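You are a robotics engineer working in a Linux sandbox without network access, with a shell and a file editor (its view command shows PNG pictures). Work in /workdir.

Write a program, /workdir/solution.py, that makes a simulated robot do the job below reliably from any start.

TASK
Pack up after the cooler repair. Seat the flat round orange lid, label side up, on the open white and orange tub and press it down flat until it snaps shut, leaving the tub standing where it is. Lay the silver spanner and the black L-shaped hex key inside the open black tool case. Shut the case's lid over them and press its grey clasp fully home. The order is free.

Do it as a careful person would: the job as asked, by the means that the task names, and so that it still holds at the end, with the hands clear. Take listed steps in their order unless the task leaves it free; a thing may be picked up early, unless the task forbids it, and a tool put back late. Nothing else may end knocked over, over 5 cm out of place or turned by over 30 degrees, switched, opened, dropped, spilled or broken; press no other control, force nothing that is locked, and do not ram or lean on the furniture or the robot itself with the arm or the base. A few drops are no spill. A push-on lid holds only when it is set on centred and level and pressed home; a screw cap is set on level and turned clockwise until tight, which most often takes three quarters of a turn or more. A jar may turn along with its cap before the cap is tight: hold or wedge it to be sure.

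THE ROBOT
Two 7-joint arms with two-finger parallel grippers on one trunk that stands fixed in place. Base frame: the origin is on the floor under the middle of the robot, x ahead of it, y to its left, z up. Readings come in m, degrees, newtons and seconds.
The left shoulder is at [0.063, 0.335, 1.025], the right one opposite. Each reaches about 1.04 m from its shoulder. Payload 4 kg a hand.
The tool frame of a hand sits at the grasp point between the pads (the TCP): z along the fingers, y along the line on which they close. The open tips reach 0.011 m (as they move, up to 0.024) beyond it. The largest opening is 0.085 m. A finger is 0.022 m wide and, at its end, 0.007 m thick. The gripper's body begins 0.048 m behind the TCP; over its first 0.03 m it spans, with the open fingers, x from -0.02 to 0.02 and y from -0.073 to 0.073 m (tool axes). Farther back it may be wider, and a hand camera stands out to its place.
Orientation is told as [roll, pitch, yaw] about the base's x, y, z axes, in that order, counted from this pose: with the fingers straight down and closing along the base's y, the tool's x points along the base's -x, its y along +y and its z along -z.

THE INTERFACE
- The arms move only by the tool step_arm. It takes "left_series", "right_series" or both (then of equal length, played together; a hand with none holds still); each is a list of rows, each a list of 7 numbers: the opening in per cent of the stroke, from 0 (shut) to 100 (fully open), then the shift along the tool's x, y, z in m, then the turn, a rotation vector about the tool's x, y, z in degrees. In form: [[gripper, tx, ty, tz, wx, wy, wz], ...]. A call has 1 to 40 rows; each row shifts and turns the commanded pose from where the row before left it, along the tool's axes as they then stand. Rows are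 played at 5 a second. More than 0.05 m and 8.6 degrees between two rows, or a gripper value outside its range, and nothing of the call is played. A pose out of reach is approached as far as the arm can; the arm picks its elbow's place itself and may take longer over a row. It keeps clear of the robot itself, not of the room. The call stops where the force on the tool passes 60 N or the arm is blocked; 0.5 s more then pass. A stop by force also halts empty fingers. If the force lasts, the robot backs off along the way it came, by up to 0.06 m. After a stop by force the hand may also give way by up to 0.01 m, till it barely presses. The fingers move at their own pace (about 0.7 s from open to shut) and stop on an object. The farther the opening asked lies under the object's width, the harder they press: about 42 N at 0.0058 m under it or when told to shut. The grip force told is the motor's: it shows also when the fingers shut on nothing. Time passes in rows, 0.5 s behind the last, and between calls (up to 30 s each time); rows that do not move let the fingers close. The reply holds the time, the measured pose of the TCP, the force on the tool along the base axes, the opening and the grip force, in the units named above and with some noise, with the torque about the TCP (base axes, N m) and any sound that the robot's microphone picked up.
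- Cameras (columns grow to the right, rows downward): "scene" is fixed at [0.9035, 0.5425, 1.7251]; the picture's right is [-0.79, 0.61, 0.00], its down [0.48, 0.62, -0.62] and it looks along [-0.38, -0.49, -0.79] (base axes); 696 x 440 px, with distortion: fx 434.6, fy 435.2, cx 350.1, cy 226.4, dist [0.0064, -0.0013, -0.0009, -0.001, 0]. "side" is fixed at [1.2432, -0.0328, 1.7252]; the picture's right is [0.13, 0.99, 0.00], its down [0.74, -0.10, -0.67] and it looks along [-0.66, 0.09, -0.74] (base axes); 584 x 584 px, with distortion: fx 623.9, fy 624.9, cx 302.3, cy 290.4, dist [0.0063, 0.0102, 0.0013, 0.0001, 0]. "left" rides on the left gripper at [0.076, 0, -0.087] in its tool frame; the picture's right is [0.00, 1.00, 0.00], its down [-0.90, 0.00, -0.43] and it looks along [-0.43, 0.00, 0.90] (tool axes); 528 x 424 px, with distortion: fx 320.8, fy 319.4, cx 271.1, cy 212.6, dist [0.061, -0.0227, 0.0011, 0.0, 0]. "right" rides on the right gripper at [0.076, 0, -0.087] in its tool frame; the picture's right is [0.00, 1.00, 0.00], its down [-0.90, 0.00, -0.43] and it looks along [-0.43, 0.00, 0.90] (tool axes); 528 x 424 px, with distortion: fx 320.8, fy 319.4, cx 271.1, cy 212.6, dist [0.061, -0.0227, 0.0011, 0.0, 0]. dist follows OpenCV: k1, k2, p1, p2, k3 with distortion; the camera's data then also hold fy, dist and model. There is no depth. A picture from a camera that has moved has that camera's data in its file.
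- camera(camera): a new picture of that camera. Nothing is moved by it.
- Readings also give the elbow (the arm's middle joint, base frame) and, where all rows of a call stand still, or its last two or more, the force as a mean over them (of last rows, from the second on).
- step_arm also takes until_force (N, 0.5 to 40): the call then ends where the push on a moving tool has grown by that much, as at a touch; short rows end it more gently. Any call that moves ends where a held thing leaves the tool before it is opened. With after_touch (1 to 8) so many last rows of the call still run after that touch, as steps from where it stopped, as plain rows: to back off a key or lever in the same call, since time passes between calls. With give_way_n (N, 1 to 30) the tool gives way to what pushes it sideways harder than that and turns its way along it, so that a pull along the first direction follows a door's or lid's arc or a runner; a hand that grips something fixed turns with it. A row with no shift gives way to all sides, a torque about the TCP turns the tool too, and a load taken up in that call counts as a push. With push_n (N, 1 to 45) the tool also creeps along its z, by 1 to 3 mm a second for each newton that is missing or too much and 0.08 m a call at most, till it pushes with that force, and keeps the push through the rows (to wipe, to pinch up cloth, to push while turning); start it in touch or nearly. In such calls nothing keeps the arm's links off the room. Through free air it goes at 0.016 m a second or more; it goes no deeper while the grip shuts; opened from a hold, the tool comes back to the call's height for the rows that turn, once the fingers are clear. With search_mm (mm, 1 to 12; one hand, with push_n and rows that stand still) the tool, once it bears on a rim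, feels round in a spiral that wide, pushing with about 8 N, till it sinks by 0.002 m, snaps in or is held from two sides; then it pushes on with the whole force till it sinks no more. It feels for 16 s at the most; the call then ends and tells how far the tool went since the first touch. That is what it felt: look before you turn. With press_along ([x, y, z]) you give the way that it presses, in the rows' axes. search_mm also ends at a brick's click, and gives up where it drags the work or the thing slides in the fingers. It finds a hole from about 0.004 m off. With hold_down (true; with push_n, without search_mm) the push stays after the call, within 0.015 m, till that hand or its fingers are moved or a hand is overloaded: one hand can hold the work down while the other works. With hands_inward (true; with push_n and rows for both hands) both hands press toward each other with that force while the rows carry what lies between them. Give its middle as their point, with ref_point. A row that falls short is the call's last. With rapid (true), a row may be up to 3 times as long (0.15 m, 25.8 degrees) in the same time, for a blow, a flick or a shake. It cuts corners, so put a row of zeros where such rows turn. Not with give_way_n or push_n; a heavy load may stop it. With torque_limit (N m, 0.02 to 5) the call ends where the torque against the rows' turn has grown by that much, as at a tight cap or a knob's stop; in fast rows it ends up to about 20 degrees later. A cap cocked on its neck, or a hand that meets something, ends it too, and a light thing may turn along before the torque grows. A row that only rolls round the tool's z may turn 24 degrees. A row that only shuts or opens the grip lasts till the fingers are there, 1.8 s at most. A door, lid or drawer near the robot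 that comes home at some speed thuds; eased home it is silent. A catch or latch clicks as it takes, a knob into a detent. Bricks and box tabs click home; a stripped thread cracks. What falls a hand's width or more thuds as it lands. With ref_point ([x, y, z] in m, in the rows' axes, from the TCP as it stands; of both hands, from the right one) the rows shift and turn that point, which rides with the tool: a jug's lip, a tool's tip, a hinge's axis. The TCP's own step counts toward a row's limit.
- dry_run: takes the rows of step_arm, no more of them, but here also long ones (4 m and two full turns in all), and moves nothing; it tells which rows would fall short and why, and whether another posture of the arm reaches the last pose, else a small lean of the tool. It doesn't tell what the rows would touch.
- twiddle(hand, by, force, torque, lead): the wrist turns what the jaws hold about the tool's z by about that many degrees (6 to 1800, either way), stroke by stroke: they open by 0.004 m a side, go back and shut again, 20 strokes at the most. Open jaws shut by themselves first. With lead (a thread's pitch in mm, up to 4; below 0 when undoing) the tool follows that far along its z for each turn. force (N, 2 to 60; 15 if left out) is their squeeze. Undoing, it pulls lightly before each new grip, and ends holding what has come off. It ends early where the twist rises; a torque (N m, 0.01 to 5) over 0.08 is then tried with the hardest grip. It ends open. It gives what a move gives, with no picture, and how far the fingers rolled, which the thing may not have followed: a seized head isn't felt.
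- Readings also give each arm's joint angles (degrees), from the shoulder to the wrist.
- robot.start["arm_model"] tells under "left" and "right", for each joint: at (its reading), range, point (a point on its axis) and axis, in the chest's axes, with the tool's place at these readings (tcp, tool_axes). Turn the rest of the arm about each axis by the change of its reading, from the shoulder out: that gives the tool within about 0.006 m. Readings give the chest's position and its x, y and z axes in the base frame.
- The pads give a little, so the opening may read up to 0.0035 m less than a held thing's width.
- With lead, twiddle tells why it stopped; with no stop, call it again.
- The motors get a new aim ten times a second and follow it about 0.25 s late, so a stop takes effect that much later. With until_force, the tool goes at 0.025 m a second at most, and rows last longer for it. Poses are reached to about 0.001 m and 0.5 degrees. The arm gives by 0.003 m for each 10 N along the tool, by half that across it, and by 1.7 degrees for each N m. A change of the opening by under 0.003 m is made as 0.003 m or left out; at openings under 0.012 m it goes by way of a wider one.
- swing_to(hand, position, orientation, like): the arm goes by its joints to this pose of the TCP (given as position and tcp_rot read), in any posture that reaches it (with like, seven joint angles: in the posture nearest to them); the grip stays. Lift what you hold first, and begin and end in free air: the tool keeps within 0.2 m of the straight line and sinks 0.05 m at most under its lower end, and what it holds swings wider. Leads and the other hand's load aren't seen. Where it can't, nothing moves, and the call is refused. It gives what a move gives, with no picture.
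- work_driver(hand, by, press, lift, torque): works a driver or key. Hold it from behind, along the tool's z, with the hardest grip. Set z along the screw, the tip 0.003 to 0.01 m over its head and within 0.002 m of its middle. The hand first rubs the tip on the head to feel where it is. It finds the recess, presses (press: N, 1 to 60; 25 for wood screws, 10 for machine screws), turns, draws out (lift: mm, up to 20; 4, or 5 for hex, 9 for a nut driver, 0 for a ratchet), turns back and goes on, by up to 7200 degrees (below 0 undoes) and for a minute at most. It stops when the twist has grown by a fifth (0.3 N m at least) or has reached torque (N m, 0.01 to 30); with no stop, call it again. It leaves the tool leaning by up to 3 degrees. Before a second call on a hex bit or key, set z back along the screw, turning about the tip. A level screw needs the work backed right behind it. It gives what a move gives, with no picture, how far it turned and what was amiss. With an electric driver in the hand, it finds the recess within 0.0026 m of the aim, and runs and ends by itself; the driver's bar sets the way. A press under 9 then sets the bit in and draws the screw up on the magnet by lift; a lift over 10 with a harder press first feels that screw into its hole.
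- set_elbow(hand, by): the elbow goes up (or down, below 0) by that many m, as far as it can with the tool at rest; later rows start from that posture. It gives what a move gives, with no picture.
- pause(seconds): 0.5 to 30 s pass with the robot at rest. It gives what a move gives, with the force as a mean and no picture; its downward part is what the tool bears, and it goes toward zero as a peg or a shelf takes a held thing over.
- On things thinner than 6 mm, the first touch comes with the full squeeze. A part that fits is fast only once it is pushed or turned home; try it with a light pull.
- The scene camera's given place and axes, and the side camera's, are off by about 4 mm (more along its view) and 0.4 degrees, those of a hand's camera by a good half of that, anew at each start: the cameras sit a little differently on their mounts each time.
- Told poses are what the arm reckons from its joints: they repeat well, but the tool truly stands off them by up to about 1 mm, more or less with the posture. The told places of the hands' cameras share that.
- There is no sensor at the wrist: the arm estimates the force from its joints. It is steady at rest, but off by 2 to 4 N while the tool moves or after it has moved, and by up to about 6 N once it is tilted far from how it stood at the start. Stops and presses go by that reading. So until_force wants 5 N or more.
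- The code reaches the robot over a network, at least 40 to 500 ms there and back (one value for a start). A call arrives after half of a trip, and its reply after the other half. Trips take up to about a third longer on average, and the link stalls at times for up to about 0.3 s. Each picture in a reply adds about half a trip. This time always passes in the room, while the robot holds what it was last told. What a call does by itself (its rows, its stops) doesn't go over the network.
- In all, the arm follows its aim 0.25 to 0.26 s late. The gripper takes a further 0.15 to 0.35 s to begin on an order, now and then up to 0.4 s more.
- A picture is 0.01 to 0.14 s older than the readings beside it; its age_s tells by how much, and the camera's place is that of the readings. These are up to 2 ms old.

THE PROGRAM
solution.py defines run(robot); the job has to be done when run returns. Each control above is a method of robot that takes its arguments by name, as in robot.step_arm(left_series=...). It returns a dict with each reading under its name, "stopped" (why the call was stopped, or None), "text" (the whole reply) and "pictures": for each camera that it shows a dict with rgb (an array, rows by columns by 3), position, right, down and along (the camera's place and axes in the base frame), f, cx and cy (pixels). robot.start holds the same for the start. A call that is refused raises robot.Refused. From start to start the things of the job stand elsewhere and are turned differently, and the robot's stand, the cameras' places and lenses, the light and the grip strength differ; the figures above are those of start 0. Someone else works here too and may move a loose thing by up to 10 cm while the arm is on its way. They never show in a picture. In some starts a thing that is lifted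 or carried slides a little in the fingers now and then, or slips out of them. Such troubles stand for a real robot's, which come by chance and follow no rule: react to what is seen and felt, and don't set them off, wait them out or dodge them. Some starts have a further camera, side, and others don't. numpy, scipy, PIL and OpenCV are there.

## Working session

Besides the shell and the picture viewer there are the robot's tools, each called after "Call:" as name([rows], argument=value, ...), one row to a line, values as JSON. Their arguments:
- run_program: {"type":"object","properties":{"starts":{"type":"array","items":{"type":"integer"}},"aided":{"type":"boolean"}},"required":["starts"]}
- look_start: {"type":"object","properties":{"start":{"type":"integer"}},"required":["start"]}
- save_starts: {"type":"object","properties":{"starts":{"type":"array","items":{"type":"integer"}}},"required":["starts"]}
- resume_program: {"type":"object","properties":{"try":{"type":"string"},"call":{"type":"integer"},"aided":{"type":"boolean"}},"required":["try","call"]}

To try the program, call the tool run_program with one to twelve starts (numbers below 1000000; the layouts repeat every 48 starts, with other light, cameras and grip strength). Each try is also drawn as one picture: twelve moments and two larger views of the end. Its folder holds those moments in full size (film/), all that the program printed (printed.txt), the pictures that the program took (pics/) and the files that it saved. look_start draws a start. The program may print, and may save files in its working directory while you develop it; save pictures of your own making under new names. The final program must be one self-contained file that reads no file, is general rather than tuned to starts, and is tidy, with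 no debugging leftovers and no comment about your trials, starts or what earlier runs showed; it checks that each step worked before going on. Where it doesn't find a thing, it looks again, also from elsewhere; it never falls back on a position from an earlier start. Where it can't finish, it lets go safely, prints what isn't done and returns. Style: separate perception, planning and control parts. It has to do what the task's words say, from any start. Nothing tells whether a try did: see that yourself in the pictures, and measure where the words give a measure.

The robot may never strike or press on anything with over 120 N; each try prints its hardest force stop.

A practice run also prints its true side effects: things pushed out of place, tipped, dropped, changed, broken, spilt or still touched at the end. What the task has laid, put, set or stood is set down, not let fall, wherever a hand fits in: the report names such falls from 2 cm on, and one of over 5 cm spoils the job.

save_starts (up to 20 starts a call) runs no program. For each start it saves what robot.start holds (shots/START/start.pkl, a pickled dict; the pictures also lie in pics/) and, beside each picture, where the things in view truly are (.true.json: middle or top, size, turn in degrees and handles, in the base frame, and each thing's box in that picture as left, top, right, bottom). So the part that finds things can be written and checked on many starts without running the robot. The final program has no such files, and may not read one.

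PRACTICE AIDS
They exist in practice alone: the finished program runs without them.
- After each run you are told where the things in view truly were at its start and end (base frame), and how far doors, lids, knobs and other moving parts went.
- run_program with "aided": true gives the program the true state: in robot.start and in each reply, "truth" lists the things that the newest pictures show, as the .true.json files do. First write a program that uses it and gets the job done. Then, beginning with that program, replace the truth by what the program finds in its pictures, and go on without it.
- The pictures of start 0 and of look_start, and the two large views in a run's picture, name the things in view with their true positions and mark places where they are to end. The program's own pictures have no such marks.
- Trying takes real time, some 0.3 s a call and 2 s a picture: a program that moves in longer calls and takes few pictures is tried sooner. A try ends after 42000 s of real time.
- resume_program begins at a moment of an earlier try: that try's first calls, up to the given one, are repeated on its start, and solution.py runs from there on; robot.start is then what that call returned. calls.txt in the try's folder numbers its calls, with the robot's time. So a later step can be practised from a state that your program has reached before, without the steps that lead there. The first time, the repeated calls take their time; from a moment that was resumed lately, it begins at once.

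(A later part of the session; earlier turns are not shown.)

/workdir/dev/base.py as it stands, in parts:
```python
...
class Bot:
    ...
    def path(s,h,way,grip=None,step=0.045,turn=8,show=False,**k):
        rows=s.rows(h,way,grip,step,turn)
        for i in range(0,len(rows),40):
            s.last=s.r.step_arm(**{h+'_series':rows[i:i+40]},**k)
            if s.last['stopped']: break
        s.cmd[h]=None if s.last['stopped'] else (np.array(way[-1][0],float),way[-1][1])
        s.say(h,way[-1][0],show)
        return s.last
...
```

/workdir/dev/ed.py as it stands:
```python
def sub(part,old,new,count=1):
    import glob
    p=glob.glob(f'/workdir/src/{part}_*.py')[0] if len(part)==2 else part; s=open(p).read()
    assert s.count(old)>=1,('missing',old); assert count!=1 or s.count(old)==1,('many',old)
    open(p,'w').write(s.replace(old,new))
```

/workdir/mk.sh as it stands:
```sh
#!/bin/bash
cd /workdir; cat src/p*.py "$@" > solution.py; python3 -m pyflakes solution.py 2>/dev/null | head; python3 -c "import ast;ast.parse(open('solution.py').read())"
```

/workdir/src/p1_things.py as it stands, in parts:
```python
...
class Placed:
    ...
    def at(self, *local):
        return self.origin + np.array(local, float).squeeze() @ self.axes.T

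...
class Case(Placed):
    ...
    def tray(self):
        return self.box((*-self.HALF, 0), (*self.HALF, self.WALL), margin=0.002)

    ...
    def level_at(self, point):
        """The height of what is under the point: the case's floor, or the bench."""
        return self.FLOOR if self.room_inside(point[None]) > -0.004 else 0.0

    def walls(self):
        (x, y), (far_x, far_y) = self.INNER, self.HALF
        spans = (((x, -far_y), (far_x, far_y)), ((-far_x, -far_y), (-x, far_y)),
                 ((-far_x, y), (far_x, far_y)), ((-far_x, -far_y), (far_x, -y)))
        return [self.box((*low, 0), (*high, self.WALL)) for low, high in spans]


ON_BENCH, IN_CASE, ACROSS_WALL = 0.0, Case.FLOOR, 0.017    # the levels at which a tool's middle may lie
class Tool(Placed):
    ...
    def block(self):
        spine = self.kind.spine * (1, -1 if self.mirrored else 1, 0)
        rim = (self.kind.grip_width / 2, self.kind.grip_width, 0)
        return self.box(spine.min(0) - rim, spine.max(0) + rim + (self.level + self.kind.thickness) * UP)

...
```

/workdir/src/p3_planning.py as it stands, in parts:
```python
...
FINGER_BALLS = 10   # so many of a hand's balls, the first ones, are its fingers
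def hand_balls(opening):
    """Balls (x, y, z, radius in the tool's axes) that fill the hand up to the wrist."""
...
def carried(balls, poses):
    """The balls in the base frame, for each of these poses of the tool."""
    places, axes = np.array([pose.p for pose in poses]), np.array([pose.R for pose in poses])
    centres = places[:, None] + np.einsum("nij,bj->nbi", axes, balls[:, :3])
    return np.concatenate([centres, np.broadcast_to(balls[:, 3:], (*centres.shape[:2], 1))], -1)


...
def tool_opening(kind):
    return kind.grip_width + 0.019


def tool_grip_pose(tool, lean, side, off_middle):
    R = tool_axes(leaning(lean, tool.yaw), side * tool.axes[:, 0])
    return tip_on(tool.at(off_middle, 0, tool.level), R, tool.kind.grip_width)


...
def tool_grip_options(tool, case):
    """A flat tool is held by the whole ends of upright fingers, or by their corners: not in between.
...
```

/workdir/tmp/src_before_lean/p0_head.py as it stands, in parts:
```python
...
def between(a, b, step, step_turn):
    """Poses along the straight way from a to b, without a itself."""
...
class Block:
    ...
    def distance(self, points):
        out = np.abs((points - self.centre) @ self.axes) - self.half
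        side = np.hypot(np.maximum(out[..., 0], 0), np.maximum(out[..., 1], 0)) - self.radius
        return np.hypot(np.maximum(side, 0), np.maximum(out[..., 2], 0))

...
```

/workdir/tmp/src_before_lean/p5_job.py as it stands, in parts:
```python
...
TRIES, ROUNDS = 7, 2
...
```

View /workdir/tmp/m1.png

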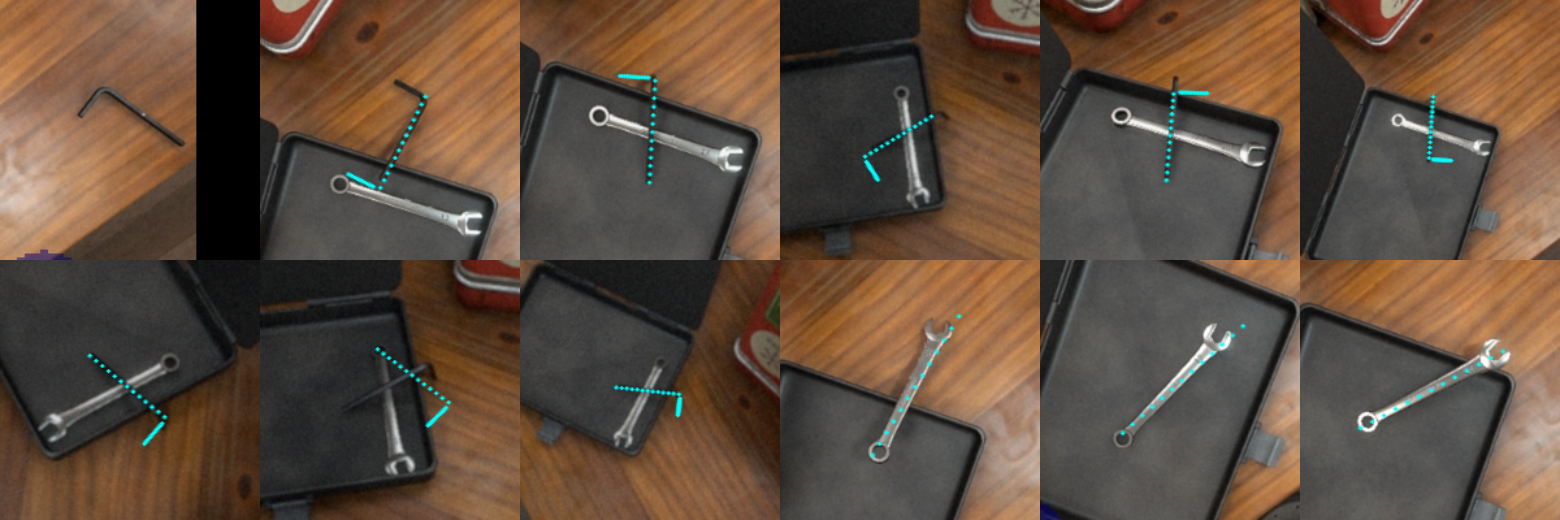

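```bash
cd /workdir && cat > tmp/e21.py <<'EOF'
import sys; sys.path.insert(0,'dev')
from ed import sub
sub('p2','0.45 if level == ACROSS_WALL else 0.7','0.46 if level == ACROSS_WALL else 0.7')
sub('p3','''def tool_grip_options(tool, case):
    """A flat tool is held by the whole ends of upright fingers, or by their corners: not in between.

    At the case, it is held off its middle if that keeps the fingers clear of the walls.
    """
    opening, at_case = tool_opening(tool.kind), case.tray().distance(tool.origin) < 0.03
    (start, _), (end, _), _ = tool.kind.bars[0]
    places = [x for x in (0, -0.014, 0.014, -0.028, 0.028, -0.042, 0.042)
              if start + 0.01 < x < end - 0.015 and case.level_at(tool.at(x, 0, 0)) == tool.level]
    for off_middle, lean, side in itertools.product(places if at_case else [0], (0, -22, 22, -28, 28, -35, 35), (1, -1)):
        grip = tool_grip_pose(tool, lean, side, off_middle)
        fingers = carried(hand_balls(opening)[:FINGER_BALLS], [grip])[0]
        room = min((wall.distance(fingers[:, :3]) - fingers[:, 3]).min() for wall in case.walls())
''','''def tool_grip_options(tool, scene):
    """A flat tool is held by the whole ends of upright fingers, or by their corners: not in between.

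    At the case, it is held off its middle if that keeps the fingers clear of the walls and of what lies inside.
    """
    case, opening = scene.case, tool_opening(tool.kind)
    at_case = case.tray().distance(tool.origin) < 0.03
    in_the_way = case.walls() + [other.block() for other in scene.stowed.values()]
    (start, _), (end, _), _ = tool.kind.bars[0]
    places = [x for x in (0, -0.014, 0.014, -0.028, 0.028, -0.042, 0.042)
              if start + 0.01 < x < end - 0.007 and case.level_at(tool.at(x, 0, 0)) == tool.level] if at_case else [0]
    for off_middle, lean, side in itertools.product(places, (0, -22, 22, -28, 28, -35, 35), (1, -1)):
        grip = tool_grip_pose(tool, lean, side, off_middle)
        fingers = carried(hand_balls(opening)[:FINGER_BALLS], [grip])[0]
        room = min((block.distance(fingers[:, :3]) - fingers[:, 3]).min() for block in in_the_way)
''')
sub('p3','tool_grip_options(tool, scene.case))), 16)','tool_grip_options(tool, scene))), 16)')
sub('p5','TRIES, ROUNDS = 7, 2','TRIES, ROUNDS = 9, 2')
EOF
python3 tmp/e21.py && grep -rn "tool_grip_options" dev/*.py | head; sed -i 's/specs=\[.*/specs=[(SPANNER,0.02,90),(HEX_KEY,-0.015,-80),(HEX_KEY,-0.005,45),(HEX_KEY,0.008,0),(HEX_KEY,-0.015,100)]/' dev/x_drop.py; ./mk.sh dev/trace.py
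```

```text
dev/e18.py:68:def tool_grip_options(tool, case):
dev/e18.py:122:sub('p3','''    for grip in itertools.islice(planner.plans(filter(reaches_places, tool_grip_options(tool))), 16):''','''    for grip in itertools.islice(planner.plans(filter(reaches_places, tool_grip_options(tool, scene.case))), 16):''')
dev/t_why.py:5:    print('==',a,tool.origin.round(2),round(tool.yaw),'case',sc.case.origin.round(2),round(sc.case.yaw)); why(P,tool_grip_options(tool))
dev/t_why.py:6:    for g in itertools.islice(P.plans(tool_grip_options(tool)),8):
```

Call:
run_program(starts=[3], aided=true)

```text
start 3: the program ran to its end; ended at 373 s after 219 calls; force stops 0; side effects: none; picture: runs/035_start3/film.png
truly, at the start (base frame, m): hand cleaner tub middle [0.75, 0.282, 0.925], turned 104.0 degrees; spanner middle [0.771, -0.16, 0.883], turned 15.0 degrees; tool case top [0.592, 0.042, 0.884], turned 80.0 degrees; hex key middle [0.626, -0.305, 0.882], turned 28.0 degrees; tool case lid middle [0.574, -0.063, 1.01], turned to 92.1 degrees (shut 0.0, open 105.0); tool case clasp middle [0.612, 0.158, 0.889], turned to 75.0 degrees (shut 0.0, open 75.0); tool case middle [0.61, 0.042, 0.893], turned 80.0 degrees; lid middle [0.57, 0.32, 0.885], turned -90.0 degrees
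truly, at the end (base frame, m): hand cleaner tub middle [0.75, 0.282, 0.925], turned 104.0 degrees; spanner middle [0.605, 0.041, 0.887], turned 16.0 degrees; tool case top [0.593, 0.042, 0.884], turned 80.0 degrees; hex key middle [0.552, 0.077, 0.886], turned 15.0 degrees; tool case lid middle [0.593, 0.042, 0.91], turned to -0.0 degrees (shut 0.0, open 105.0); tool case clasp middle [0.613, 0.15, 0.905], turned to 0.0 degrees (shut 0.0, open 75.0)
truly, parts that move: tool case lid turns from 0 (shut) to 105 (open) degrees: 92.1 at the start, -0 to 92.2 on the way, -0 at the end; tool case clasp turns from 0 (shut) to 75 (open) degrees: 75 at the start, -0 to 75 on the way, 0 at the end; cooler latch turns from 0 (shut) to 90 (open) degrees: -0 at the start, -0 to -0 on the way, -0 at the end; plain end carrying handle turns from 0 (shut) to 168 (open) degrees: -0 at the start, -0 to -0 on the way, -0 at the end; cooler lid turns from 0 (shut) to 100 (open) degrees: -0 at the start, -0 to -0 on the way, -0 at the end
in case: spanner False [ 0.002 -0.002  0.   ]
setback: the right hand was stopped: stopped in row 7 (right hand): the held thing left the tool; the commanded pose is now the measured one
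in case: hex key False [ 0.001 -0.002  0.   ]
clasp force 15
lid off [-0.0007  0.0008  0.005 ]
pressed 22 ['snap']
done
```

```bash
cd /workdir && ls runs | tail -3 && cat src/p*.py dev/trace.py | cmp - solution.py && echo same && grep -n "SETBACK" -B6 -A3 runs/035_start3/trace.txt | cut -c1-230
```

```text
033_start11
034_start9
035_start3
same
67-40 82 grip<pick_tool<transfer_tool r [0.6058, -0.3325, 1.0084] F [0.8, 0.6, 0.1] w 0.024   
68-41 84 move<pick_tool<transfer_tool r [0.6345, -0.3176, 0.9249] F [1.2, 0.2, 0.3] w 0.024   
69-42 86 feel<pick_tool<transfer_tool r [0.6403, -0.314, 0.9061] F [1.0, 0.1, 1.7] w 0.024   
70-43 87 pick_tool<transfer_tool<stow_tool r [0.6403, -0.3142, 0.9061] F [0.2, 0.1, 5.2] w 0.0244   
71-44 88 grip<pick_tool<transfer_tool r [0.6406, -0.3136, 0.9063] F [-0.8, 0.9, 6.6] w 0.006    | hex key [[0.625 -0.304 0.882] 28.0 0]
72-45 90 move<pick_tool<transfer_tool r [0.6409, -0.3144, 0.949] F [0.3, -0.1, -0.3] w 0.0 stopped in row 7 (right hand): the held thing left the tool; the comma   | hex key [[0.622 -0.3 0.882] 30.0 0]
73:      SETBACK 0 the right hand was stopped: stopped in row 7 (right hand): the held thing left the tool; the commanded pose is now the measured one
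74-46 92 ease_off<withdraw<_traced_withdraw r [0.6292, -0.3207, 0.9823] F [0.7, 0.3, -0.4] w 0.0   
75-47 93 move<withdraw<_traced_withdraw r [0.6059, -0.3322, 1.0081] F [1.1, 1.2, -1.9] w 0.0   
76-48 96 grip<travel<go r [0.6052, -0.3314, 1.0079] F [1.3, 1.5, -1.8] w 0.0853   
```

View /workdir/runs/035_start3/film.png

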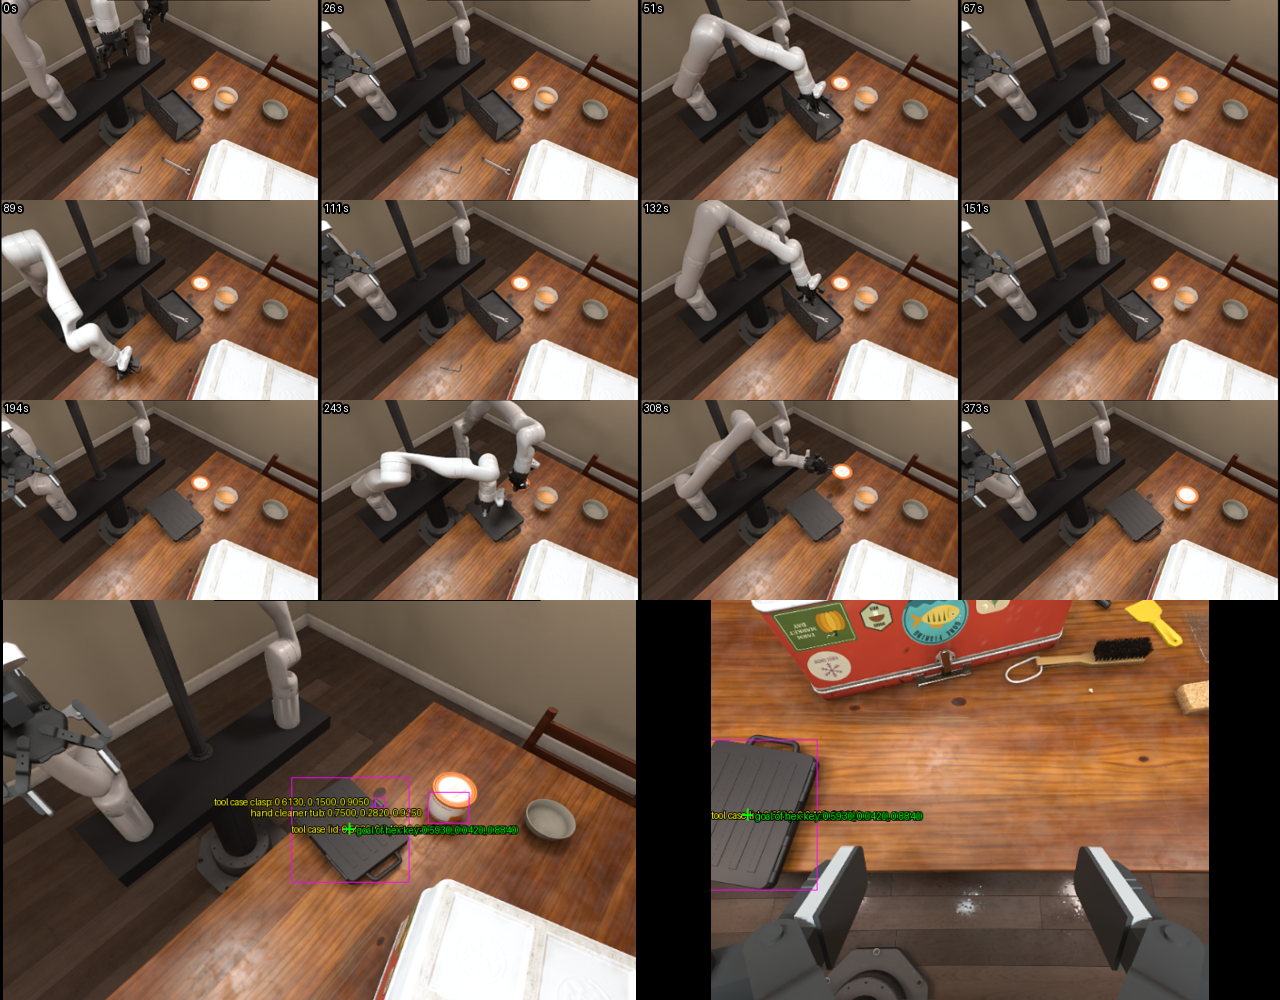

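Call:
run_program(starts=[4,6,9,11,12,13], aided=true)

```text
start 4: the program ran to its end; ended at 318 s after 190 calls; force stops 0; side effects: none; picture: runs/036_start4/film.png
truly, at the start (base frame, m): hand cleaner tub middle [0.808, 0.218, 0.925], turned 70.0 degrees; spanner middle [0.726, -0.235, 0.883], turned 163.0 degrees; tool case top [0.543, 0.046, 0.884], turned -23.0 degrees; hex key middle [0.72, -0.43, 0.882], turned 49.0 degrees; tool case lid middle [0.424, 0.096, 1.006], turned to 105.0 degrees (shut 0.0, open 105.0); tool case clasp middle [0.651, 0.0, 0.889], turned to 75.0 degrees (shut 0.0, open 75.0); lid middle [0.52, 0.32, 0.885], turned -90.0 degrees; tool case middle [0.539, 0.028, 0.893], turned -23.0 degrees
truly, at the end (base frame, m): hand cleaner tub middle [0.808, 0.218, 0.925], turned 70.0 degrees; spanner middle [0.571, 0.034, 0.887], turned -120.0 degrees; tool case top [0.541, 0.051, 0.884], turned -23.0 degrees; hex key middle [0.525, 0.082, 0.886], turned 65.0 degrees; tool case lid middle [0.541, 0.051, 0.91], turned to -0.0 degrees (shut 0.0, open 105.0); tool case clasp middle [0.642, 0.008, 0.905], turned to 0.0 degrees (shut 0.0, open 75.0)
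truly, parts that move: tool case lid turns from 0 (shut) to 105 (open) degrees: 105 at the start, -0 to 105 on the way, -0 at the end; tool case clasp turns from 0 (shut) to 75 (open) degrees: 75 at the start, -0 to 75 on the way, 0 at the end; cooler latch turns from 0 (shut) to 90 (open) degrees: -0 at the start, -0 to -0 on the way, -0 at the end; plain end carrying handle turns from 0 (shut) to 168 (open) degrees: -0 at the start, -0 to -0 on the way, -0 at the end; cooler lid turns from 0 (shut) to 100 (open) degrees: -0 at the start, -0 to -0 on the way, -0 at the end
in case: spanner False [ 0.004 -0.003  0.   ]
in case: hex key False [0.001 0.004 0.   ]
clasp force 33
lid off [-0.0015 -0.0002  0.005 ]
pressed 22 ['snap']
done

start 6: the program ran to its end; ended at 635 s after 399 calls; force stops 0; side effects: none; picture: runs/036_start6/film.png
truly, at the start (base frame, m): hand cleaner tub middle [0.581, 0.433, 0.925], turned 84.0 degrees; spanner middle [0.708, -0.427, 0.883], turned 175.0 degrees; tool case top [0.75, -0.001, 0.884], turned 91.0 degrees; hex key middle [0.554, -0.395, 0.882], turned -161.0 degrees; tool case lid middle [0.751, -0.108, 1.01], turned to 92.1 degrees (shut 0.0, open 105.0); tool case clasp middle [0.748, 0.117, 0.889], turned to 75.0 degrees (shut 0.0, open 75.0); lid middle [0.52, 0.22, 0.885], turned -90.0 degrees
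truly, at the end (base frame, m): hand cleaner tub middle [0.582, 0.434, 0.925], turned 84.0 degrees; spanner middle [0.732, 0.007, 0.887], turned -151.0 degrees; tool case top [0.748, -0.007, 0.884], turned 94.0 degrees; hex key middle [0.71, 0.035, 0.886], turned -173.0 degrees; tool case lid middle [0.748, -0.006, 0.91], turned to -0.0 degrees (shut 0.0, open 105.0); tool case clasp middle [0.74, 0.103, 0.905], turned to 0.0 degrees (shut 0.0, open 75.0); lid middle [0.582, 0.434, 0.968], turned -78.0 degrees
truly, parts that move: tool case lid turns from 0 (shut) to 105 (open) degrees: 92.1 at the start, -0 to 95 on the way, -0 at the end; tool case clasp turns from 0 (shut) to 75 (open) degrees: 75 at the start, -0 to 75 on the way, 0 at the end; cooler latch turns from 0 (shut) to 90 (open) degrees: -0 at the start, -0 to -0 on the way, -0 at the end; cooler lid turns from 0 (shut) to 100 (open) degrees: -0 at the start, -0 to -0 on the way, -0 at the end; plain end carrying handle turns from 0 (shut) to 168 (open) degrees: -0 at the start, -0 to -0 on the way, -0 at the end
in case: spanner False [ 0.001 -0.003  0.   ]
in case: hex key False [-0.001 -0.001  0.   ]
clasp force 33
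setback: the clasp did not click
setback: the case is not seen from close by
clasp force 37
setback: the clasp did not click
setback: the case is not seen from close by
clasp force 37
setback: the clasp did not click
clasp force 37
lid off [-0.0006 -0.0006  0.005 ]
pressed 22 ['snap']
done

start 9: the program ran to its end; ended at 400 s after 255 calls; force stops 0; side effects: none; picture: runs/036_start9/film.png
truly, at the start (base frame, m): hand cleaner tub middle [0.639, 0.303, 0.925], turned 69.0 degrees; spanner middle [0.53, -0.403, 0.883], turned -30.0 degrees; tool case top [0.535, 0.025, 0.884], turned -148.0 degrees; hex key middle [0.441, -0.28, 0.882], turned 17.0 degrees; tool case lid middle [0.626, 0.081, 1.01], turned to 92.1 degrees (shut 0.0, open 105.0); tool case clasp middle [0.435, -0.037, 0.889], turned to 75.0 degrees (shut 0.0, open 75.0); tool case middle [0.523, 0.038, 0.893], turned -148.0 degrees
truly, at the end (base frame, m): hand cleaner tub middle [0.64, 0.304, 0.925], turned 68.0 degrees; spanner middle [0.532, 0.006, 0.887], turned -29.0 degrees; tool case top [0.539, 0.024, 0.884], turned -149.0 degrees; hex key middle [0.529, 0.069, 0.886], turned -29.0 degrees; tool case lid middle [0.539, 0.024, 0.91], turned to -0.0 degrees (shut 0.0, open 105.0); tool case clasp middle [0.445, -0.033, 0.905], turned to 0.0 degrees (shut 0.0, open 75.0); lid middle [0.64, 0.304, 0.968], turned -104.0 degrees
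truly, parts that move: tool case lid turns from 0 (shut) to 105 (open) degrees: 92.1 at the start, -0 to 105 on the way, -0 at the end; tool case clasp turns from 0 (shut) to 75 (open) degrees: 75 at the start, -0 to 75 on the way, 0 at the end; cooler latch turns from 0 (shut) to 90 (open) degrees: -0 at the start, -0 to -0 on the way, -0 at the end; plain end carrying handle turns from 0 (shut) to 168 (open) degrees: -0 at the start, -0 to -0 on the way, -0 at the end
setback: the case is not where it was
setback: the spanner is not where it was
in case: spanner False [-0.002 -0.002  0.   ]
in case: hex key False [ 0.004 -0.001  0.   ]
clasp force 22
lid off [0.0015 0.0009 0.005 ]
pressed 28 ['snap']
done

start 11: the program ran to its end; ended at 400 s after 214 calls; force stops 0; side effects: none; picture: runs/036_start11/film.png
truly, at the start (base frame, m): hand cleaner tub middle [0.61, 0.407, 0.925], turned -170.0 degrees; spanner middle [0.597, -0.409, 0.883], turned 69.0 degrees; tool case top [0.517, 0.038, 0.884], turned 70.0 degrees; hex key middle [0.474, -0.466, 0.882], turned -157.0 degrees; tool case lid middle [0.48, -0.062, 1.01], turned to 92.1 degrees (shut 0.0, open 105.0); tool case clasp middle [0.558, 0.148, 0.889], turned to 75.0 degrees (shut 0.0, open 75.0); lid middle [0.47, 0.32, 0.885], turned -90.0 degrees; tool case middle [0.535, 0.035, 0.893], turned 70.0 degrees
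truly, at the end (base frame, m): hand cleaner tub middle [0.611, 0.408, 0.925], turned -170.0 degrees; spanner middle [0.539, 0.047, 0.887], turned 9.0 degrees; tool case top [0.521, 0.037, 0.884], turned 69.0 degrees; hex key middle [0.549, -0.021, 0.886], turned 142.0 degrees; tool case lid middle [0.521, 0.038, 0.91], turned to -0.0 degrees (shut 0.0, open 105.0); tool case clasp middle [0.561, 0.14, 0.905], turned to 0.0 degrees (shut 0.0, open 75.0); lid middle [0.611, 0.408, 0.968], turned -91.0 degrees
truly, parts that move: tool case lid turns from 0 (shut) to 105 (open) degrees: 92.1 at the start, -0 to 92.1 on the way, -0 at the end; tool case clasp turns from 0 (shut) to 75 (open) degrees: 75 at the start, -0 to 75 on the way, 0 at the end; cooler latch turns from 0 (shut) to 90 (open) degrees: -0 at the start, -0 to -0 on the way, -0 at the end; cooler lid turns from 0 (shut) to 100 (open) degrees: -0 at the start, -0 to -0 on the way, -0 at the end; plain end carrying handle turns from 0 (shut) to 168 (open) degrees: -0 at the start, -0 to -0 on the way, -0 at the end
setback: the spanner is not in the fingers
in case: spanner False [-0.003  0.004  0.   ]
in case: hex key False [-0.003  0.002  0.   ]
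clasp force 22
lid off [0.0011 0.0006 0.005 ]
pressed 28 ['snap']
done

start 12: the program ran to its end; ended at 433 s after 273 calls; force stops 0; side effects: none; picture: runs/036_start12/film.png
truly, at the start (base frame, m): hand cleaner tub middle [0.805, 0.082, 0.925], turned 122.0 degrees; spanner middle [0.629, -0.462, 0.883], turned -63.0 degrees; tool case top [0.548, 0.009, 0.884], turned 89.0 degrees; hex key middle [0.544, -0.173, 0.882], turned -94.0 degrees; tool case lid middle [0.547, -0.097, 1.01], turned to 92.1 degrees (shut 0.0, open 105.0); tool case clasp middle [0.549, 0.127, 0.889], turned to 75.0 degrees (shut 0.0, open 75.0); lid middle [0.52, 0.22, 0.885], turned -90.0 degrees; tool case middle [0.566, 0.012, 0.893], turned 89.0 degrees
truly, at the end (base frame, m): hand cleaner tub middle [0.806, 0.082, 0.925], turned 122.0 degrees; spanner middle [0.595, 0.022, 0.887], turned 42.0 degrees; tool case top [0.551, 0.008, 0.884], turned 89.0 degrees; hex key middle [0.524, 0.045, 0.886], turned 176.0 degrees; tool case lid middle [0.551, 0.009, 0.91], turned to -0.0 degrees (shut 0.0, open 105.0); tool case clasp middle [0.553, 0.118, 0.905], turned to 0.0 degrees (shut 0.0, open 75.0)
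truly, parts that move: tool case lid turns from 0 (shut) to 105 (open) degrees: 92.1 at the start, -0 to 105 on the way, -0 at the end; tool case clasp turns from 0 (shut) to 75 (open) degrees: 75 at the start, -0 to 75 on the way, 0 at the end; cooler latch turns from 0 (shut) to 90 (open) degrees: -0 at the start, -0 to -0 on the way, -0 at the end; cooler lid turns from 0 (shut) to 100 (open) degrees: -0 at the start, -0 to -0 on the way, -0 at the end; plain end carrying handle turns from 0 (shut) to 168 (open) degrees: -0 at the start, -0 to -0 on the way, -0 at the end
in case: spanner False [-0.002 -0.006  0.   ]
setback: the hex key is not seen
in case: hex key False [-0.004  0.     0.   ]
clasp force 22
lid off [-0.001   0.0016  0.005 ]
pressed 28 ['snap']
done

start 13: the program ran to its end; ended at 376 s after 189 calls; force stops 0; side effects: none; picture: runs/036_start13/film.png
truly, at the start (base frame, m): hand cleaner tub middle [0.623, 0.481, 0.925], turned 85.0 degrees; spanner middle [0.611, -0.356, 0.883], turned -115.0 degrees; tool case top [0.692, 0.004, 0.884], turned 121.0 degrees; hex key middle [0.559, -0.221, 0.882], turned 16.0 degrees; tool case lid middle [0.747, -0.087, 1.01], turned to 92.1 degrees (shut 0.0, open 105.0); tool case clasp middle [0.631, 0.105, 0.889], turned to 75.0 degrees (shut 0.0, open 75.0); lid middle [0.52, 0.27, 0.885], turned -90.0 degrees
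truly, at the end (base frame, m): hand cleaner tub middle [0.623, 0.481, 0.925], turned 85.0 degrees; spanner middle [0.677, 0.026, 0.887], turned -132.0 degrees; tool case top [0.698, 0.004, 0.884], turned 121.0 degrees; tool case lid middle [0.697, 0.004, 0.91], turned to -0.0 degrees (shut 0.0, open 105.0); tool case clasp middle [0.641, 0.098, 0.905], turned to 0.0 degrees (shut 0.0, open 75.0); lid middle [0.623, 0.481, 0.968], turned -79.0 degrees
truly, parts that move: tool case lid turns from 0 (shut) to 105 (open) degrees: 92.1 at the start, -0 to 105 on the way, -0 at the end; tool case clasp turns from 0 (shut) to 75 (open) degrees: 75 at the start, -0 to 75 on the way, 0 at the end; cooler latch turns from 0 (shut) to 90 (open) degrees: -0 at the start, -0 to -0 on the way, -0 at the end; cooler lid turns from 0 (shut) to 100 (open) degrees: -0 at the start, -0 to -0 on the way, -0 at the end; plain end carrying handle turns from 0 (shut) to 168 (open) degrees: -0 at the start, -0 to -0 on the way, -0 at the end
in case: spanner False [-0.001 -0.007  0.   ]
in case: hex key False [0.002 0.002 0.   ]
clasp force 15
lid off [-0.0011 -0.0009  0.005 ]
pressed 22 ['snap']
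done
```

```bash
cd /workdir && grep -v "VIEW\|has_left\|find_lid\|find_tub" runs/036_start6/trace.txt | awk '/shut_case/{f=1} f' | grep -v "travel<go\|find_upturned" | cut -c1-215 | sed -n 8,150p
```

```text
      find_case [ 0.7595 -0.0037] 92.1 0 0.8s
      plan_clasping None 0.0s
      plan_holding right 0.29 {'back': 0.01} 0.1s
      plan_clasping left 0.84 {'lean': -24, 'side': -1} 0.2s
      plan_case_shift [-0.04    0.0003  0.    ] 0.2s
      find_case [ 0.757  -0.0047] 91.5 0 0.4s
77 149 grip<drag_case<close_clasp r [0.7281, -0.0182, 1.041] F [0.5, -0.1, 0.1] w 0.0605   
78 150 move<come_down_on<drag_case r [0.7624, -0.0017, 0.9536] F [-0.3, -0.8, -0.1] w 0.0605   
79 153 feel<come_down_on<drag_case r [0.7618, -0.0017, 0.9343] F [-0.1, -0.5, 1.5] w 0.0605 stopped in row 9 (right hand): the force on the tool changed by as muc  
80 156 draw_along<drag_case<close_clasp r [0.7219, -0.0019, 0.934] F [5.7, -0.8, 9.8] w 0.0612    | spanner [[0.707 0.002 0.887] -153.0 1] | tool case [91.0] | hex key [[0.686 0.033 0.886] -175.0 0] |  case lid [[0.
81 157 ease_off<drag_case<close_clasp r [0.7184, -0.0021, 0.9453] F [0.3, -0.4, -0.5] w 0.0612 stopped in row 4 (right hand): the held thing left the tool; the comma   | spanner [[0.706 0.002 0.887] -153.0 1] | hex 
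82 159 move<drag_case<close_clasp r [0.689, -0.018, 1.0395] F [0.0, -1.3, -0.2] w 0.0612   
      find_case [ 0.725  -0.0089] 91.9 0 0.9s
      plan_holding right 0.29 {'back': 0.01} 0.1s
      plan_clasping left 0.88 {'lean': -24, 'side': -1} 0.3s
      plan_case_shift [-0.  0.  0.] 0.3s
      plan_holding right 0.29 {'back': 0.01} 0.1s
      plan_clasping left 0.88 {'lean': -24, 'side': -1} 0.3s
      find_case [ 0.7185 -0.0079] 89.5 0 0.5s
      plan_holding right 0.29 {'back': 0.01} 0.1s
90 178 grip<hold_case<close_clasp r [0.6891, -0.0321, 1.0351] F [0.3, -0.6, -0.3] w 0.0   
91 180 move<come_down_on<hold_case r [0.72, -0.0173, 0.9567] F [-0.3, -2.1, -0.8] w 0.0   
92 182 feel<come_down_on<hold_case r [0.7204, -0.0174, 0.9389] F [0.1, -0.7, 1.3] w 0.0 stopped in row 9 (right hand): the force on the tool changed by as muc  
93 184 press<hold_case<close_clasp r [0.7216, -0.0167, 0.9387] F [-7.0, -4.2, 25.4] w 0.0    | spanner [[0.707 0.003 0.887] -153.0 1] | hex key [[0.686 0.034 0.886] -175.0 0] |  case lid [[0.722 -0.006 0.91] -0.0] |
94 185 press<hold_case<close_clasp r [0.7219, -0.0165, 0.9387] F [-11.3, -6.2, 38.3] w 0.0    | spanner [[0.708 0.003 0.887] -153.0 1] | hex key [[0.687 0.034 0.886] -175.0 0] |  case lid [[0.722 -0.005 0.91] -0.0] 
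      find_case [ 0.7205 -0.0069] 89.5 0 0.4s
96 188 grip<raise_flap<close_clasp l [0.7178, 0.1743, 1.001] F [1.0, 0.4, 0.5] w 0.0427   
97 190 move<raise_flap<close_clasp l [0.7206, 0.1356, 0.9448] F [1.5, 1.5, 1.5] w 0.0427   
98 193 feel<raise_flap<close_clasp l [0.7202, 0.1351, 0.9093] F [1.6, 1.1, 1.6] w 0.0427   
99 194 grip<raise_flap<close_clasp l [0.7204, 0.1362, 0.9099] F [-1.0, 0.9, 4.7] w 0.0281    | spanner [[0.709 0.003 0.887] -153.0 1] | hex key [[0.688 0.034 0.886] -175.0 0] |  case lid [[0.723 -0.005 0.91] -0.0] |
100 198 raise_flap<close_clasp<carry_out l [0.7207, 0.1291, 0.9278] F [1.9, 2.2, -1.5] w 0.0281    | ase clasp [[0.721 0.111 0.899] 34.5]
101 200 grip<raise_flap<close_clasp l [0.7201, 0.1268, 0.9287] F [1.7, 0.1, 1.3] w 0.0427    | ase clasp [[0.721 0.11 0.899] 33.0]
102 201 move<press_clasp<close_clasp l [0.7206, 0.1624, 0.9213] F [0.2, 0.3, 1.0] w 0.0427   
103 203 grip<press_clasp<close_clasp l [0.7204, 0.1626, 0.9212] F [-1.6, -0.1, 0.5] w 0.0   
104 206 feel<press_clasp<close_clasp l [0.7204, 0.1286, 0.9211] F [-0.1, 2.3, 0.7] w 0.0 stopped in row 16 (left hand): the force on the tool changed by as muc   | ase clasp [[0.721 0.106 0.904] 8.5]
105 207 ease_off<press_clasp<close_clasp l [0.7201, 0.1334, 0.9207] F [-0.1, -0.2, 0.5] w 0.0    |  case lid [[0.724 -0.005 0.91] -0.0] | ase clasp [[0.721 0.106 0.904] 8.7]
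106 208 move<press_clasp<close_clasp l [0.7206, 0.1346, 0.9299] F [1.2, 1.3, 0.9] w 0.0   
107 210 feel<press_clasp<close_clasp l [0.7208, 0.1295, 0.9299] F [-0.1, 1.1, 2.0] w 0.0 stopped in row 6 (left hand): the force on the tool changed by as much   | spanner [[0.71 0.003 0.887] -153.0 1] | hex key [[0
108 212 press<press_clasp<close_clasp l [0.7227, 0.1273, 0.93] F [-1.3, 14.0, 3.2] w 0.0    | spanner [[0.711 0.002 0.887] -153.0 1] | hex key [[0.69 0.033 0.886] -176.0 0] |  case lid [[0.725 -0.007 0.91] -0.0] | a
109 214 press<press_clasp<close_clasp l [0.7241, 0.1197, 0.9303] F [-0.9, 19.5, 2.7] w 0.0    | spanner [[0.714 -0.005 0.887] -153.0 1] | tool case [92.0] | hex key [[0.693 0.026 0.886] -175.0 0] |  case lid [[0.728
110 217 press<press_clasp<close_clasp l [0.7249, 0.113, 0.9303] F [-0.5, 25.2, 5.6] w 0.0    | spanner [[0.715 -0.011 0.887] -152.0 1] | hex key [[0.694 0.02 0.886] -175.0 0] |  case lid [[0.73 -0.02 0.91] -0.0] | a
111 220 press<press_clasp<close_clasp l [0.7269, 0.1092, 0.9285] F [-1.1, 5.4, 0.5] w 0.0 stopped in row 8 (left hand): the arm was blocked; the commanded pose    | spanner [[0.717 -0.014 0.887] -153.0 1] | hex key 
112 222 ease_off<press_clasp<close_clasp l [0.7281, 0.1443, 0.9392] F [0.6, -0.4, 2.6] w 0.0    | spanner [[0.717 -0.01 0.887] -153.0 1] | hex key [[0.696 0.02 0.886] -175.0 0] |  case lid [[0.731 -0.02 0.91] -0.0] 
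113 223 move<press_clasp<close_clasp l [0.7189, 0.1737, 1.0022] F [-0.6, -0.3, 1.5] w 0.0    |  case lid [[0.731 -0.019 0.91] -0.0]
114 225 ease_off<close_clasp<carry_out r [0.7208, -0.0164, 0.9507] F [-0.3, -1.0, -0.9] w 0.0    | spanner [[0.709 -0.004 0.887] -153.0 1] | hex key [[0.688 0.026 0.886] -175.0 0] |  case lid [[0.723 -0.014 0.91] -0
115 227 move<close_clasp<carry_out r [0.6886, -0.0321, 1.0356] F [0.3, -0.5, -1.0] w 0.0   
      SETBACK 0 the clasp did not click
      find_case [ 0.7295 -0.0164] 90.8 0 0.8s
      plan_holding right 0.35 {'back': 0.01} 0.1s
      plan_clasping left 1.61 {'lean': -24, 'side': 1} 0.3s
      plan_case_shift [-0.  0.  0.] 0.3s
      plan_holding right 0.35 {'back': 0.01} 0.1s
      plan_clasping left 1.61 {'lean': -24, 'side': 1} 0.2s
      find_case None 0.5s
      SETBACK 1 the case is not seen from close by
      find_case [ 0.7295 -0.0164] 90.8 0 0.8s
      plan_holding right 0.43 {'back': 0.01} 0.1s
      plan_clasping left 1.63 {'lean': -24, 'side': -1} 0.3s
      plan_case_shift [-0.  0.  0.] 0.3s
      plan_holding right 0.43 {'back': 0.01} 0.1s
      plan_clasping left 1.63 {'lean': -24, 'side': -1} 0.3s
      find_case [ 0.724  -0.0194] 91.8 0 0.5s
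      plan_holding right 0.43 {'back': 0.01} 0.1s
133 264 grip<hold_case<close_clasp r [0.6974, -0.0476, 1.0345] F [0.6, -1.1, -1.1] w 0.0   
134 266 move<come_down_on<hold_case r [0.7286, -0.0329, 0.9571] F [-0.9, -1.6, -0.5] w 0.0   
135 268 feel<come_down_on<hold_case r [0.7285, -0.0327, 0.9382] F [0.7, -0.6, 2.1] w 0.0 stopped in row 9 (right hand): the force on the tool changed by as muc  
136 270 press<hold_case<close_clasp r [0.7293, -0.0327, 0.9371] F [-7.0, -4.3, 25.3] w 0.0    | spanner [[0.71 -0.004 0.887] -153.0 1] | hex key [[0.689 0.027 0.886] -175.0 0] |  case lid [[0.724 -0.013 0.91] -0.0] 
137 272 press<hold_case<close_clasp r [0.7304, -0.0321, 0.9368] F [-9.0, -5.9, 37.3] w 0.0    | spanner [[0.711 -0.003 0.887] -153.0 1] | hex key [[0.69 0.028 0.886] -175.0 0] |  case lid [[0.726 -0.012 0.91] -0.0] 
      find_case [ 0.7265 -0.0179] 91.9 0 0.6s
139 275 grip<raise_flap<close_clasp l [0.726, 0.168, 1.0004] F [0.0, -0.8, 0.7] w 0.0432   
140 276 move<raise_flap<close_clasp l [0.7209, 0.1248, 0.9441] F [1.8, -0.4, 1.9] w 0.0432   
141 280 feel<raise_flap<close_clasp l [0.7204, 0.1252, 0.909] F [1.7, 0.9, 0.0] w 0.0432   
142 281 grip<raise_flap<close_clasp l [0.7209, 0.1255, 0.909] F [1.6, 0.9, -0.1] w 0.0259   
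143 282 grip<raise_flap<close_clasp l [0.7208, 0.125, 0.909] F [2.4, 0.8, -0.2] w 0.0432   
144 284 move<press_clasp<close_clasp l [0.7198, 0.1516, 0.9207] F [-0.6, 0.8, 1.7] w 0.0432    | ase clasp [[0.722 0.099 0.904] 8.8]
145 284 move<press_clasp<close_clasp l [0.7207, 0.1514, 0.9226] F [0.8, 0.9, 1.9] w 0.0432   
146 286 grip<press_clasp<close_clasp l [0.7205, 0.1515, 0.9227] F [0.1, -0.4, 0.2] w 0.0   
147 290 feel<press_clasp<close_clasp l [0.7222, 0.1212, 0.9216] F [1.2, 1.5, 0.9] w 0.0 stopped in row 14 (left hand): the force on the tool changed by as muc   | ase clasp [[0.722 0.099 0.904] 8.5]
148 290 ease_off<press_clasp<close_clasp l [0.7214, 0.1265, 0.9226] F [0.0, 0.1, -0.4] w 0.0    | ase clasp [[0.722 0.099 0.904] 8.6]
149 291 move<press_clasp<close_clasp l [0.722, 0.1271, 0.9296] F [1.0, 0.8, -0.3] w 0.0   
150 293 feel<press_clasp<close_clasp l [0.7227, 0.1222, 0.9292] F [-1.4, 3.2, 1.3] w 0.0 stopped in row 5 (left hand): the force on the tool changed by as much   | ase clasp [[0.722 0.099 0.904] 8.4]
151 295 press<press_clasp<close_clasp l [0.7246, 0.1198, 0.93] F [-2.3, 13.9, 2.7] w 0.0    | spanner [[0.713 -0.004 0.887] -153.0 1] | hex key [[0.692 0.026 0.886] -175.0 0] |  case lid [[0.728 -0.014 0.91] -0.0] |
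152 297 press<press_clasp<close_clasp l [0.7268, 0.1099, 0.93] F [-0.1, 18.5, 4.3] w 0.0    | spanner [[0.717 -0.014 0.887] -152.0 1] | tool case [93.0] | hex key [[0.696 0.016 0.886] -174.0 0] |  case lid [[0.732 -
153 299 press<press_clasp<close_clasp l [0.7275, 0.107, 0.9303] F [-1.9, 27.5, 3.8] w 0.0    | spanner [[0.718 -0.016 0.887] -152.0 1] | hex key [[0.697 0.014 0.886] -174.0 0] |  case lid [[0.733 -0.026 0.91] -0.0] 
154 302 press<press_clasp<close_clasp l [0.7282, 0.1013, 0.9305] F [-6.5, 30.1, 7.9] w 0.0    | spanner [[0.72 -0.021 0.887] -151.0 1] | hex key [[0.698 0.009 0.886] -174.0 0] |  case lid [[0.735 -0.031 0.91] -0.0] 
155 304 press<press_clasp<close_clasp l [0.7317, 0.098, 0.9274] F [-2.2, 5.9, 1.8] w 0.0 stopped in row 8 (left hand): the arm was blocked; the commanded pose    | spanner [[0.722 -0.024 0.887] -152.0 1] | hex key [
156 306 ease_off<press_clasp<close_clasp l [0.7308, 0.1317, 0.9385] F [-0.4, -1.6, 0.4] w 0.0    | spanner [[0.72 -0.017 0.887] -152.0 1] | hex key [[0.699 0.012 0.886] -174.0 0] |  case lid [[0.735 -0.027 0.91] -0.
157 308 move<press_clasp<close_clasp l [0.727, 0.1671, 1.0019] F [0.5, -0.1, 1.8] w 0.0   
158 310 ease_off<close_clasp<carry_out r [0.7292, -0.0321, 0.9479] F [-0.1, -1.1, -0.4] w 0.0    | spanner [[0.711 -0.012 0.887] -152.0 1] | tool case [94.0] | hex key [[0.689 0.018 0.886] -174.0 0] |  case lid [[0.
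159 312 move<close_clasp<carry_out r [0.699, -0.0484, 1.0362] F [1.5, -0.5, -2.0] w 0.0   
      SETBACK 2 the clasp did not click
      find_case [ 0.7325 -0.0239] 91.7 0 0.8s
      plan_holding right 0.35 {'back': 0.01} 0.1s
      plan_clasping left 2.20 {'lean': -24, 'side': 1} 0.2s
      plan_case_shift [-0.  0.  0.] 0.2s
      plan_holding right 0.35 {'back': 0.01} 0.1s
      plan_clasping left 2.20 {'lean': -24, 'side': 1} 0.2s
      find_case None 0.5s
      SETBACK 3 the case is not seen from close by
      find_case [ 0.7325 -0.0244] 92.4 0 0.8s
      plan_holding right 0.44 {'back': 0.04} 0.1s
      plan_clasping left 2.15 {'lean': -24, 'side': -1} 0.2s
      plan_case_shift [-0.  0.  0.] 0.2s
      plan_holding right 0.44 {'back': 0.04} 0.1s
      plan_clasping left 2.15 {'lean': -24, 'side': -1} 0.2s
      find_case [ 0.727  -0.0269] 93.5 0 0.5s
      plan_holding right 0.44 {'back': 0.04} 0.1s
174 346 grip<hold_case<close_clasp r [0.6996, -0.0795, 1.0354] F [1.1, 0.3, -0.2] w 0.0   
175 348 move<come_down_on<hold_case r [0.7321, -0.0659, 0.9583] F [0.7, -0.1, -0.4] w 0.0   
176 351 feel<come_down_on<hold_case r [0.7316, -0.0661, 0.9389] F [0.0, -0.8, 0.9] w 0.0 stopped in row 9 (right hand): the force on the tool changed by as muc  
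177 352 press<hold_case<close_clasp r [0.7327, -0.0656, 0.939] F [-7.7, -3.9, 24.4] w 0.0    | spanner [[0.712 -0.011 0.887] -151.0 1] | hex key [[0.69 0.018 0.886] -174.0 0] |  case lid [[0.727 -0.021 0.91] -0.0] |
178 354 press<hold_case<close_clasp r [0.7339, -0.0653, 0.9386] F [-10.1, -5.0, 38.0] w 0.0    | spanner [[0.714 -0.011 0.887] -151.0 1] | hex key [[0.692 0.019 0.886] -174.0 0] |  case lid [[0.729 -0.02 0.91] -0.0]
      find_case [ 0.7295 -0.0259] 93.5 0 0.5s
180 357 grip<raise_flap<close_clasp l [0.7241, 0.1594, 1.002] F [0.3, 2.2, -0.6] w 0.0427   
181 359 move<raise_flap<close_clasp l [0.7211, 0.1169, 0.9462] F [0.6, -0.2, 0.3] w 0.0427    | spanner [[0.714 -0.01 0.887] -151.0 1]
182 362 feel<raise_flap<close_clasp l [0.7214, 0.1171, 0.9103] F [0.4, 0.0, 0.6] w 0.0427    | case body [[0.747 -0.016 0.893] 94.0 0]
183 363 grip<raise_flap<close_clasp l [0.7212, 0.1174, 0.9102] F [-0.1, 1.3, 0.7] w 0.0259    |  case lid [[0.73 -0.02 0.91] -0.0]
184 365 grip<raise_flap<close_clasp l [0.7212, 0.1168, 0.9102] F [0.1, 1.7, 0.3] w 0.0427    | spanner [[0.715 -0.01 0.887] -151.0 1] | hex key [[0.693 0.019 0.886] -174.0 0]
185 366 move<press_clasp<close_clasp l [0.7191, 0.1436, 0.922] F [0.9, -2.0, 1.7] w 0.0427   
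186 368 grip<press_clasp<close_clasp l [0.7188, 0.1436, 0.9223] F [0.9, -0.7, 0.8] w 0.0    | ase clasp [[0.723 0.091 0.904] 8.7] | case body [[0.748 -0.016 0.893] 94.0 0]
187 371 feel<press_clasp<close_clasp l [0.7211, 0.113, 0.9214] F [0.7, 1.9, -0.4] w 0.0 stopped in row 14 (left hand): the force on the tool changed by as muc   | ase clasp [[0.723 0.091 0.904] 8.5]
188 372 ease_off<press_clasp<close_clasp l [0.7205, 0.1185, 0.9225] F [1.1, 0.3, 0.8] w 0.0    | ase clasp [[0.723 0.091 0.904] 8.7]
189 373 move<press_clasp<close_clasp l [0.7211, 0.119, 0.9292] F [0.5, 0.0, 0.9] w 0.0    | hex key [[0.693 0.019 0.886] -173.0 0]
190 374 feel<press_clasp<close_clasp l [0.7215, 0.1143, 0.929] F [-0.3, 2.3, 1.0] w 0.0 stopped in row 6 (left hand): the force on the tool changed by as much   | ase clasp [[0.723 0.091 0.904] 8.4]
191 376 press<press_clasp<close_clasp l [0.7231, 0.1128, 0.9294] F [-3.5, 14.5, 2.5] w 0.0    | spanner [[0.716 -0.011 0.887] -151.0 1] | hex key [[0.694 0.018 0.886] -174.0 0] |  case lid [[0.731 -0.021 0.91] -0.0]
192 379 press<press_clasp<close_clasp l [0.7262, 0.1049, 0.9288] F [-1.7, 19.2, 2.1] w 0.0    | spanner [[0.72 -0.018 0.887] -151.0 1] | hex key [[0.697 0.011 0.886] -174.0 0] |  case lid [[0.735 -0.028 0.91] -0.0] 
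193 381 press<press_clasp<close_clasp l [0.7281, 0.0968, 0.9285] F [-2.4, 26.6, 1.7] w 0.0    | spanner [[0.722 -0.025 0.887] -151.0 1] | hex key [[0.699 0.004 0.886] -173.0 0] |  case lid [[0.737 -0.036 0.91] -0.0]
194 383 press<press_clasp<close_clasp l [0.7302, 0.089, 0.9283] F [-1.3, 25.7, 4.6] w 0.0    | spanner [[0.724 -0.032 0.887] -151.0 1] | hex key [[0.701 -0.003 0.886] -173.0 0] |  case lid [[0.739 -0.043 0.91] -0.0]
195 386 press<press_clasp<close_clasp l [0.7324, 0.0898, 0.9272] F [-4.0, 6.5, 1.1] w 0.0 stopped in row 8 (left hand): the arm was blocked; the commanded pose    | spanner [[0.725 -0.032 0.887] -152.0 1] | tool cas
196 388 ease_off<press_clasp<close_clasp l [0.7307, 0.1235, 0.9384] F [0.3, -0.4, 0.0] w 0.0    | spanner [[0.724 -0.028 0.887] -152.0 1] | hex key [[0.702 0.002 0.886] -174.0 0] |  case lid [[0.739 -0.038 0.91] -0.
197 389 move<press_clasp<close_clasp l [0.7248, 0.1592, 1.0027] F [1.8, 0.7, 1.3] w 0.0    | spanner [[0.724 -0.027 0.887] -152.0 1]
198 391 ease_off<close_clasp<carry_out r [0.7334, -0.0656, 0.9493] F [0.1, -0.7, -0.3] w 0.0    | spanner [[0.715 -0.019 0.887] -152.0 1] | hex key [[0.693 0.011 0.886] -175.0 0] |  case lid [[0.73 -0.029 0.91] -0.0
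199 393 move<close_clasp<carry_out r [0.6985, -0.0796, 1.0358] F [1.2, -0.6, -1.3] w 0.0   
      SETBACK 4 the clasp did not click
      find_case [ 0.736  -0.0319] 91.7 0 0.7s
      plan_holding right 0.35 {'back': 0.01} 0.1s
      plan_clasping left 2.85 {'lean': -24, 'side': 1} 0.2s
      plan_holding right 0.56 {'back': 0.04} 0.1s
      plan_clasping left 0.69 {'lean': -12, 'side': -1} 0.2s
      plan_case_shift [-0.0399  0.0024  0.    ] 0.5s
      find_case [ 0.7315 -0.0294] 93.1 0 0.4s
209 414 grip<drag_case<close_clasp l [0.7062, -0.0157, 1.038] F [1.2, -0.2, -0.6] w 0.06   
210 416 move<come_down_on<drag_case l [0.7389, -0.0334, 0.9511] F [0.8, 0.3, -0.9] w 0.06   
```

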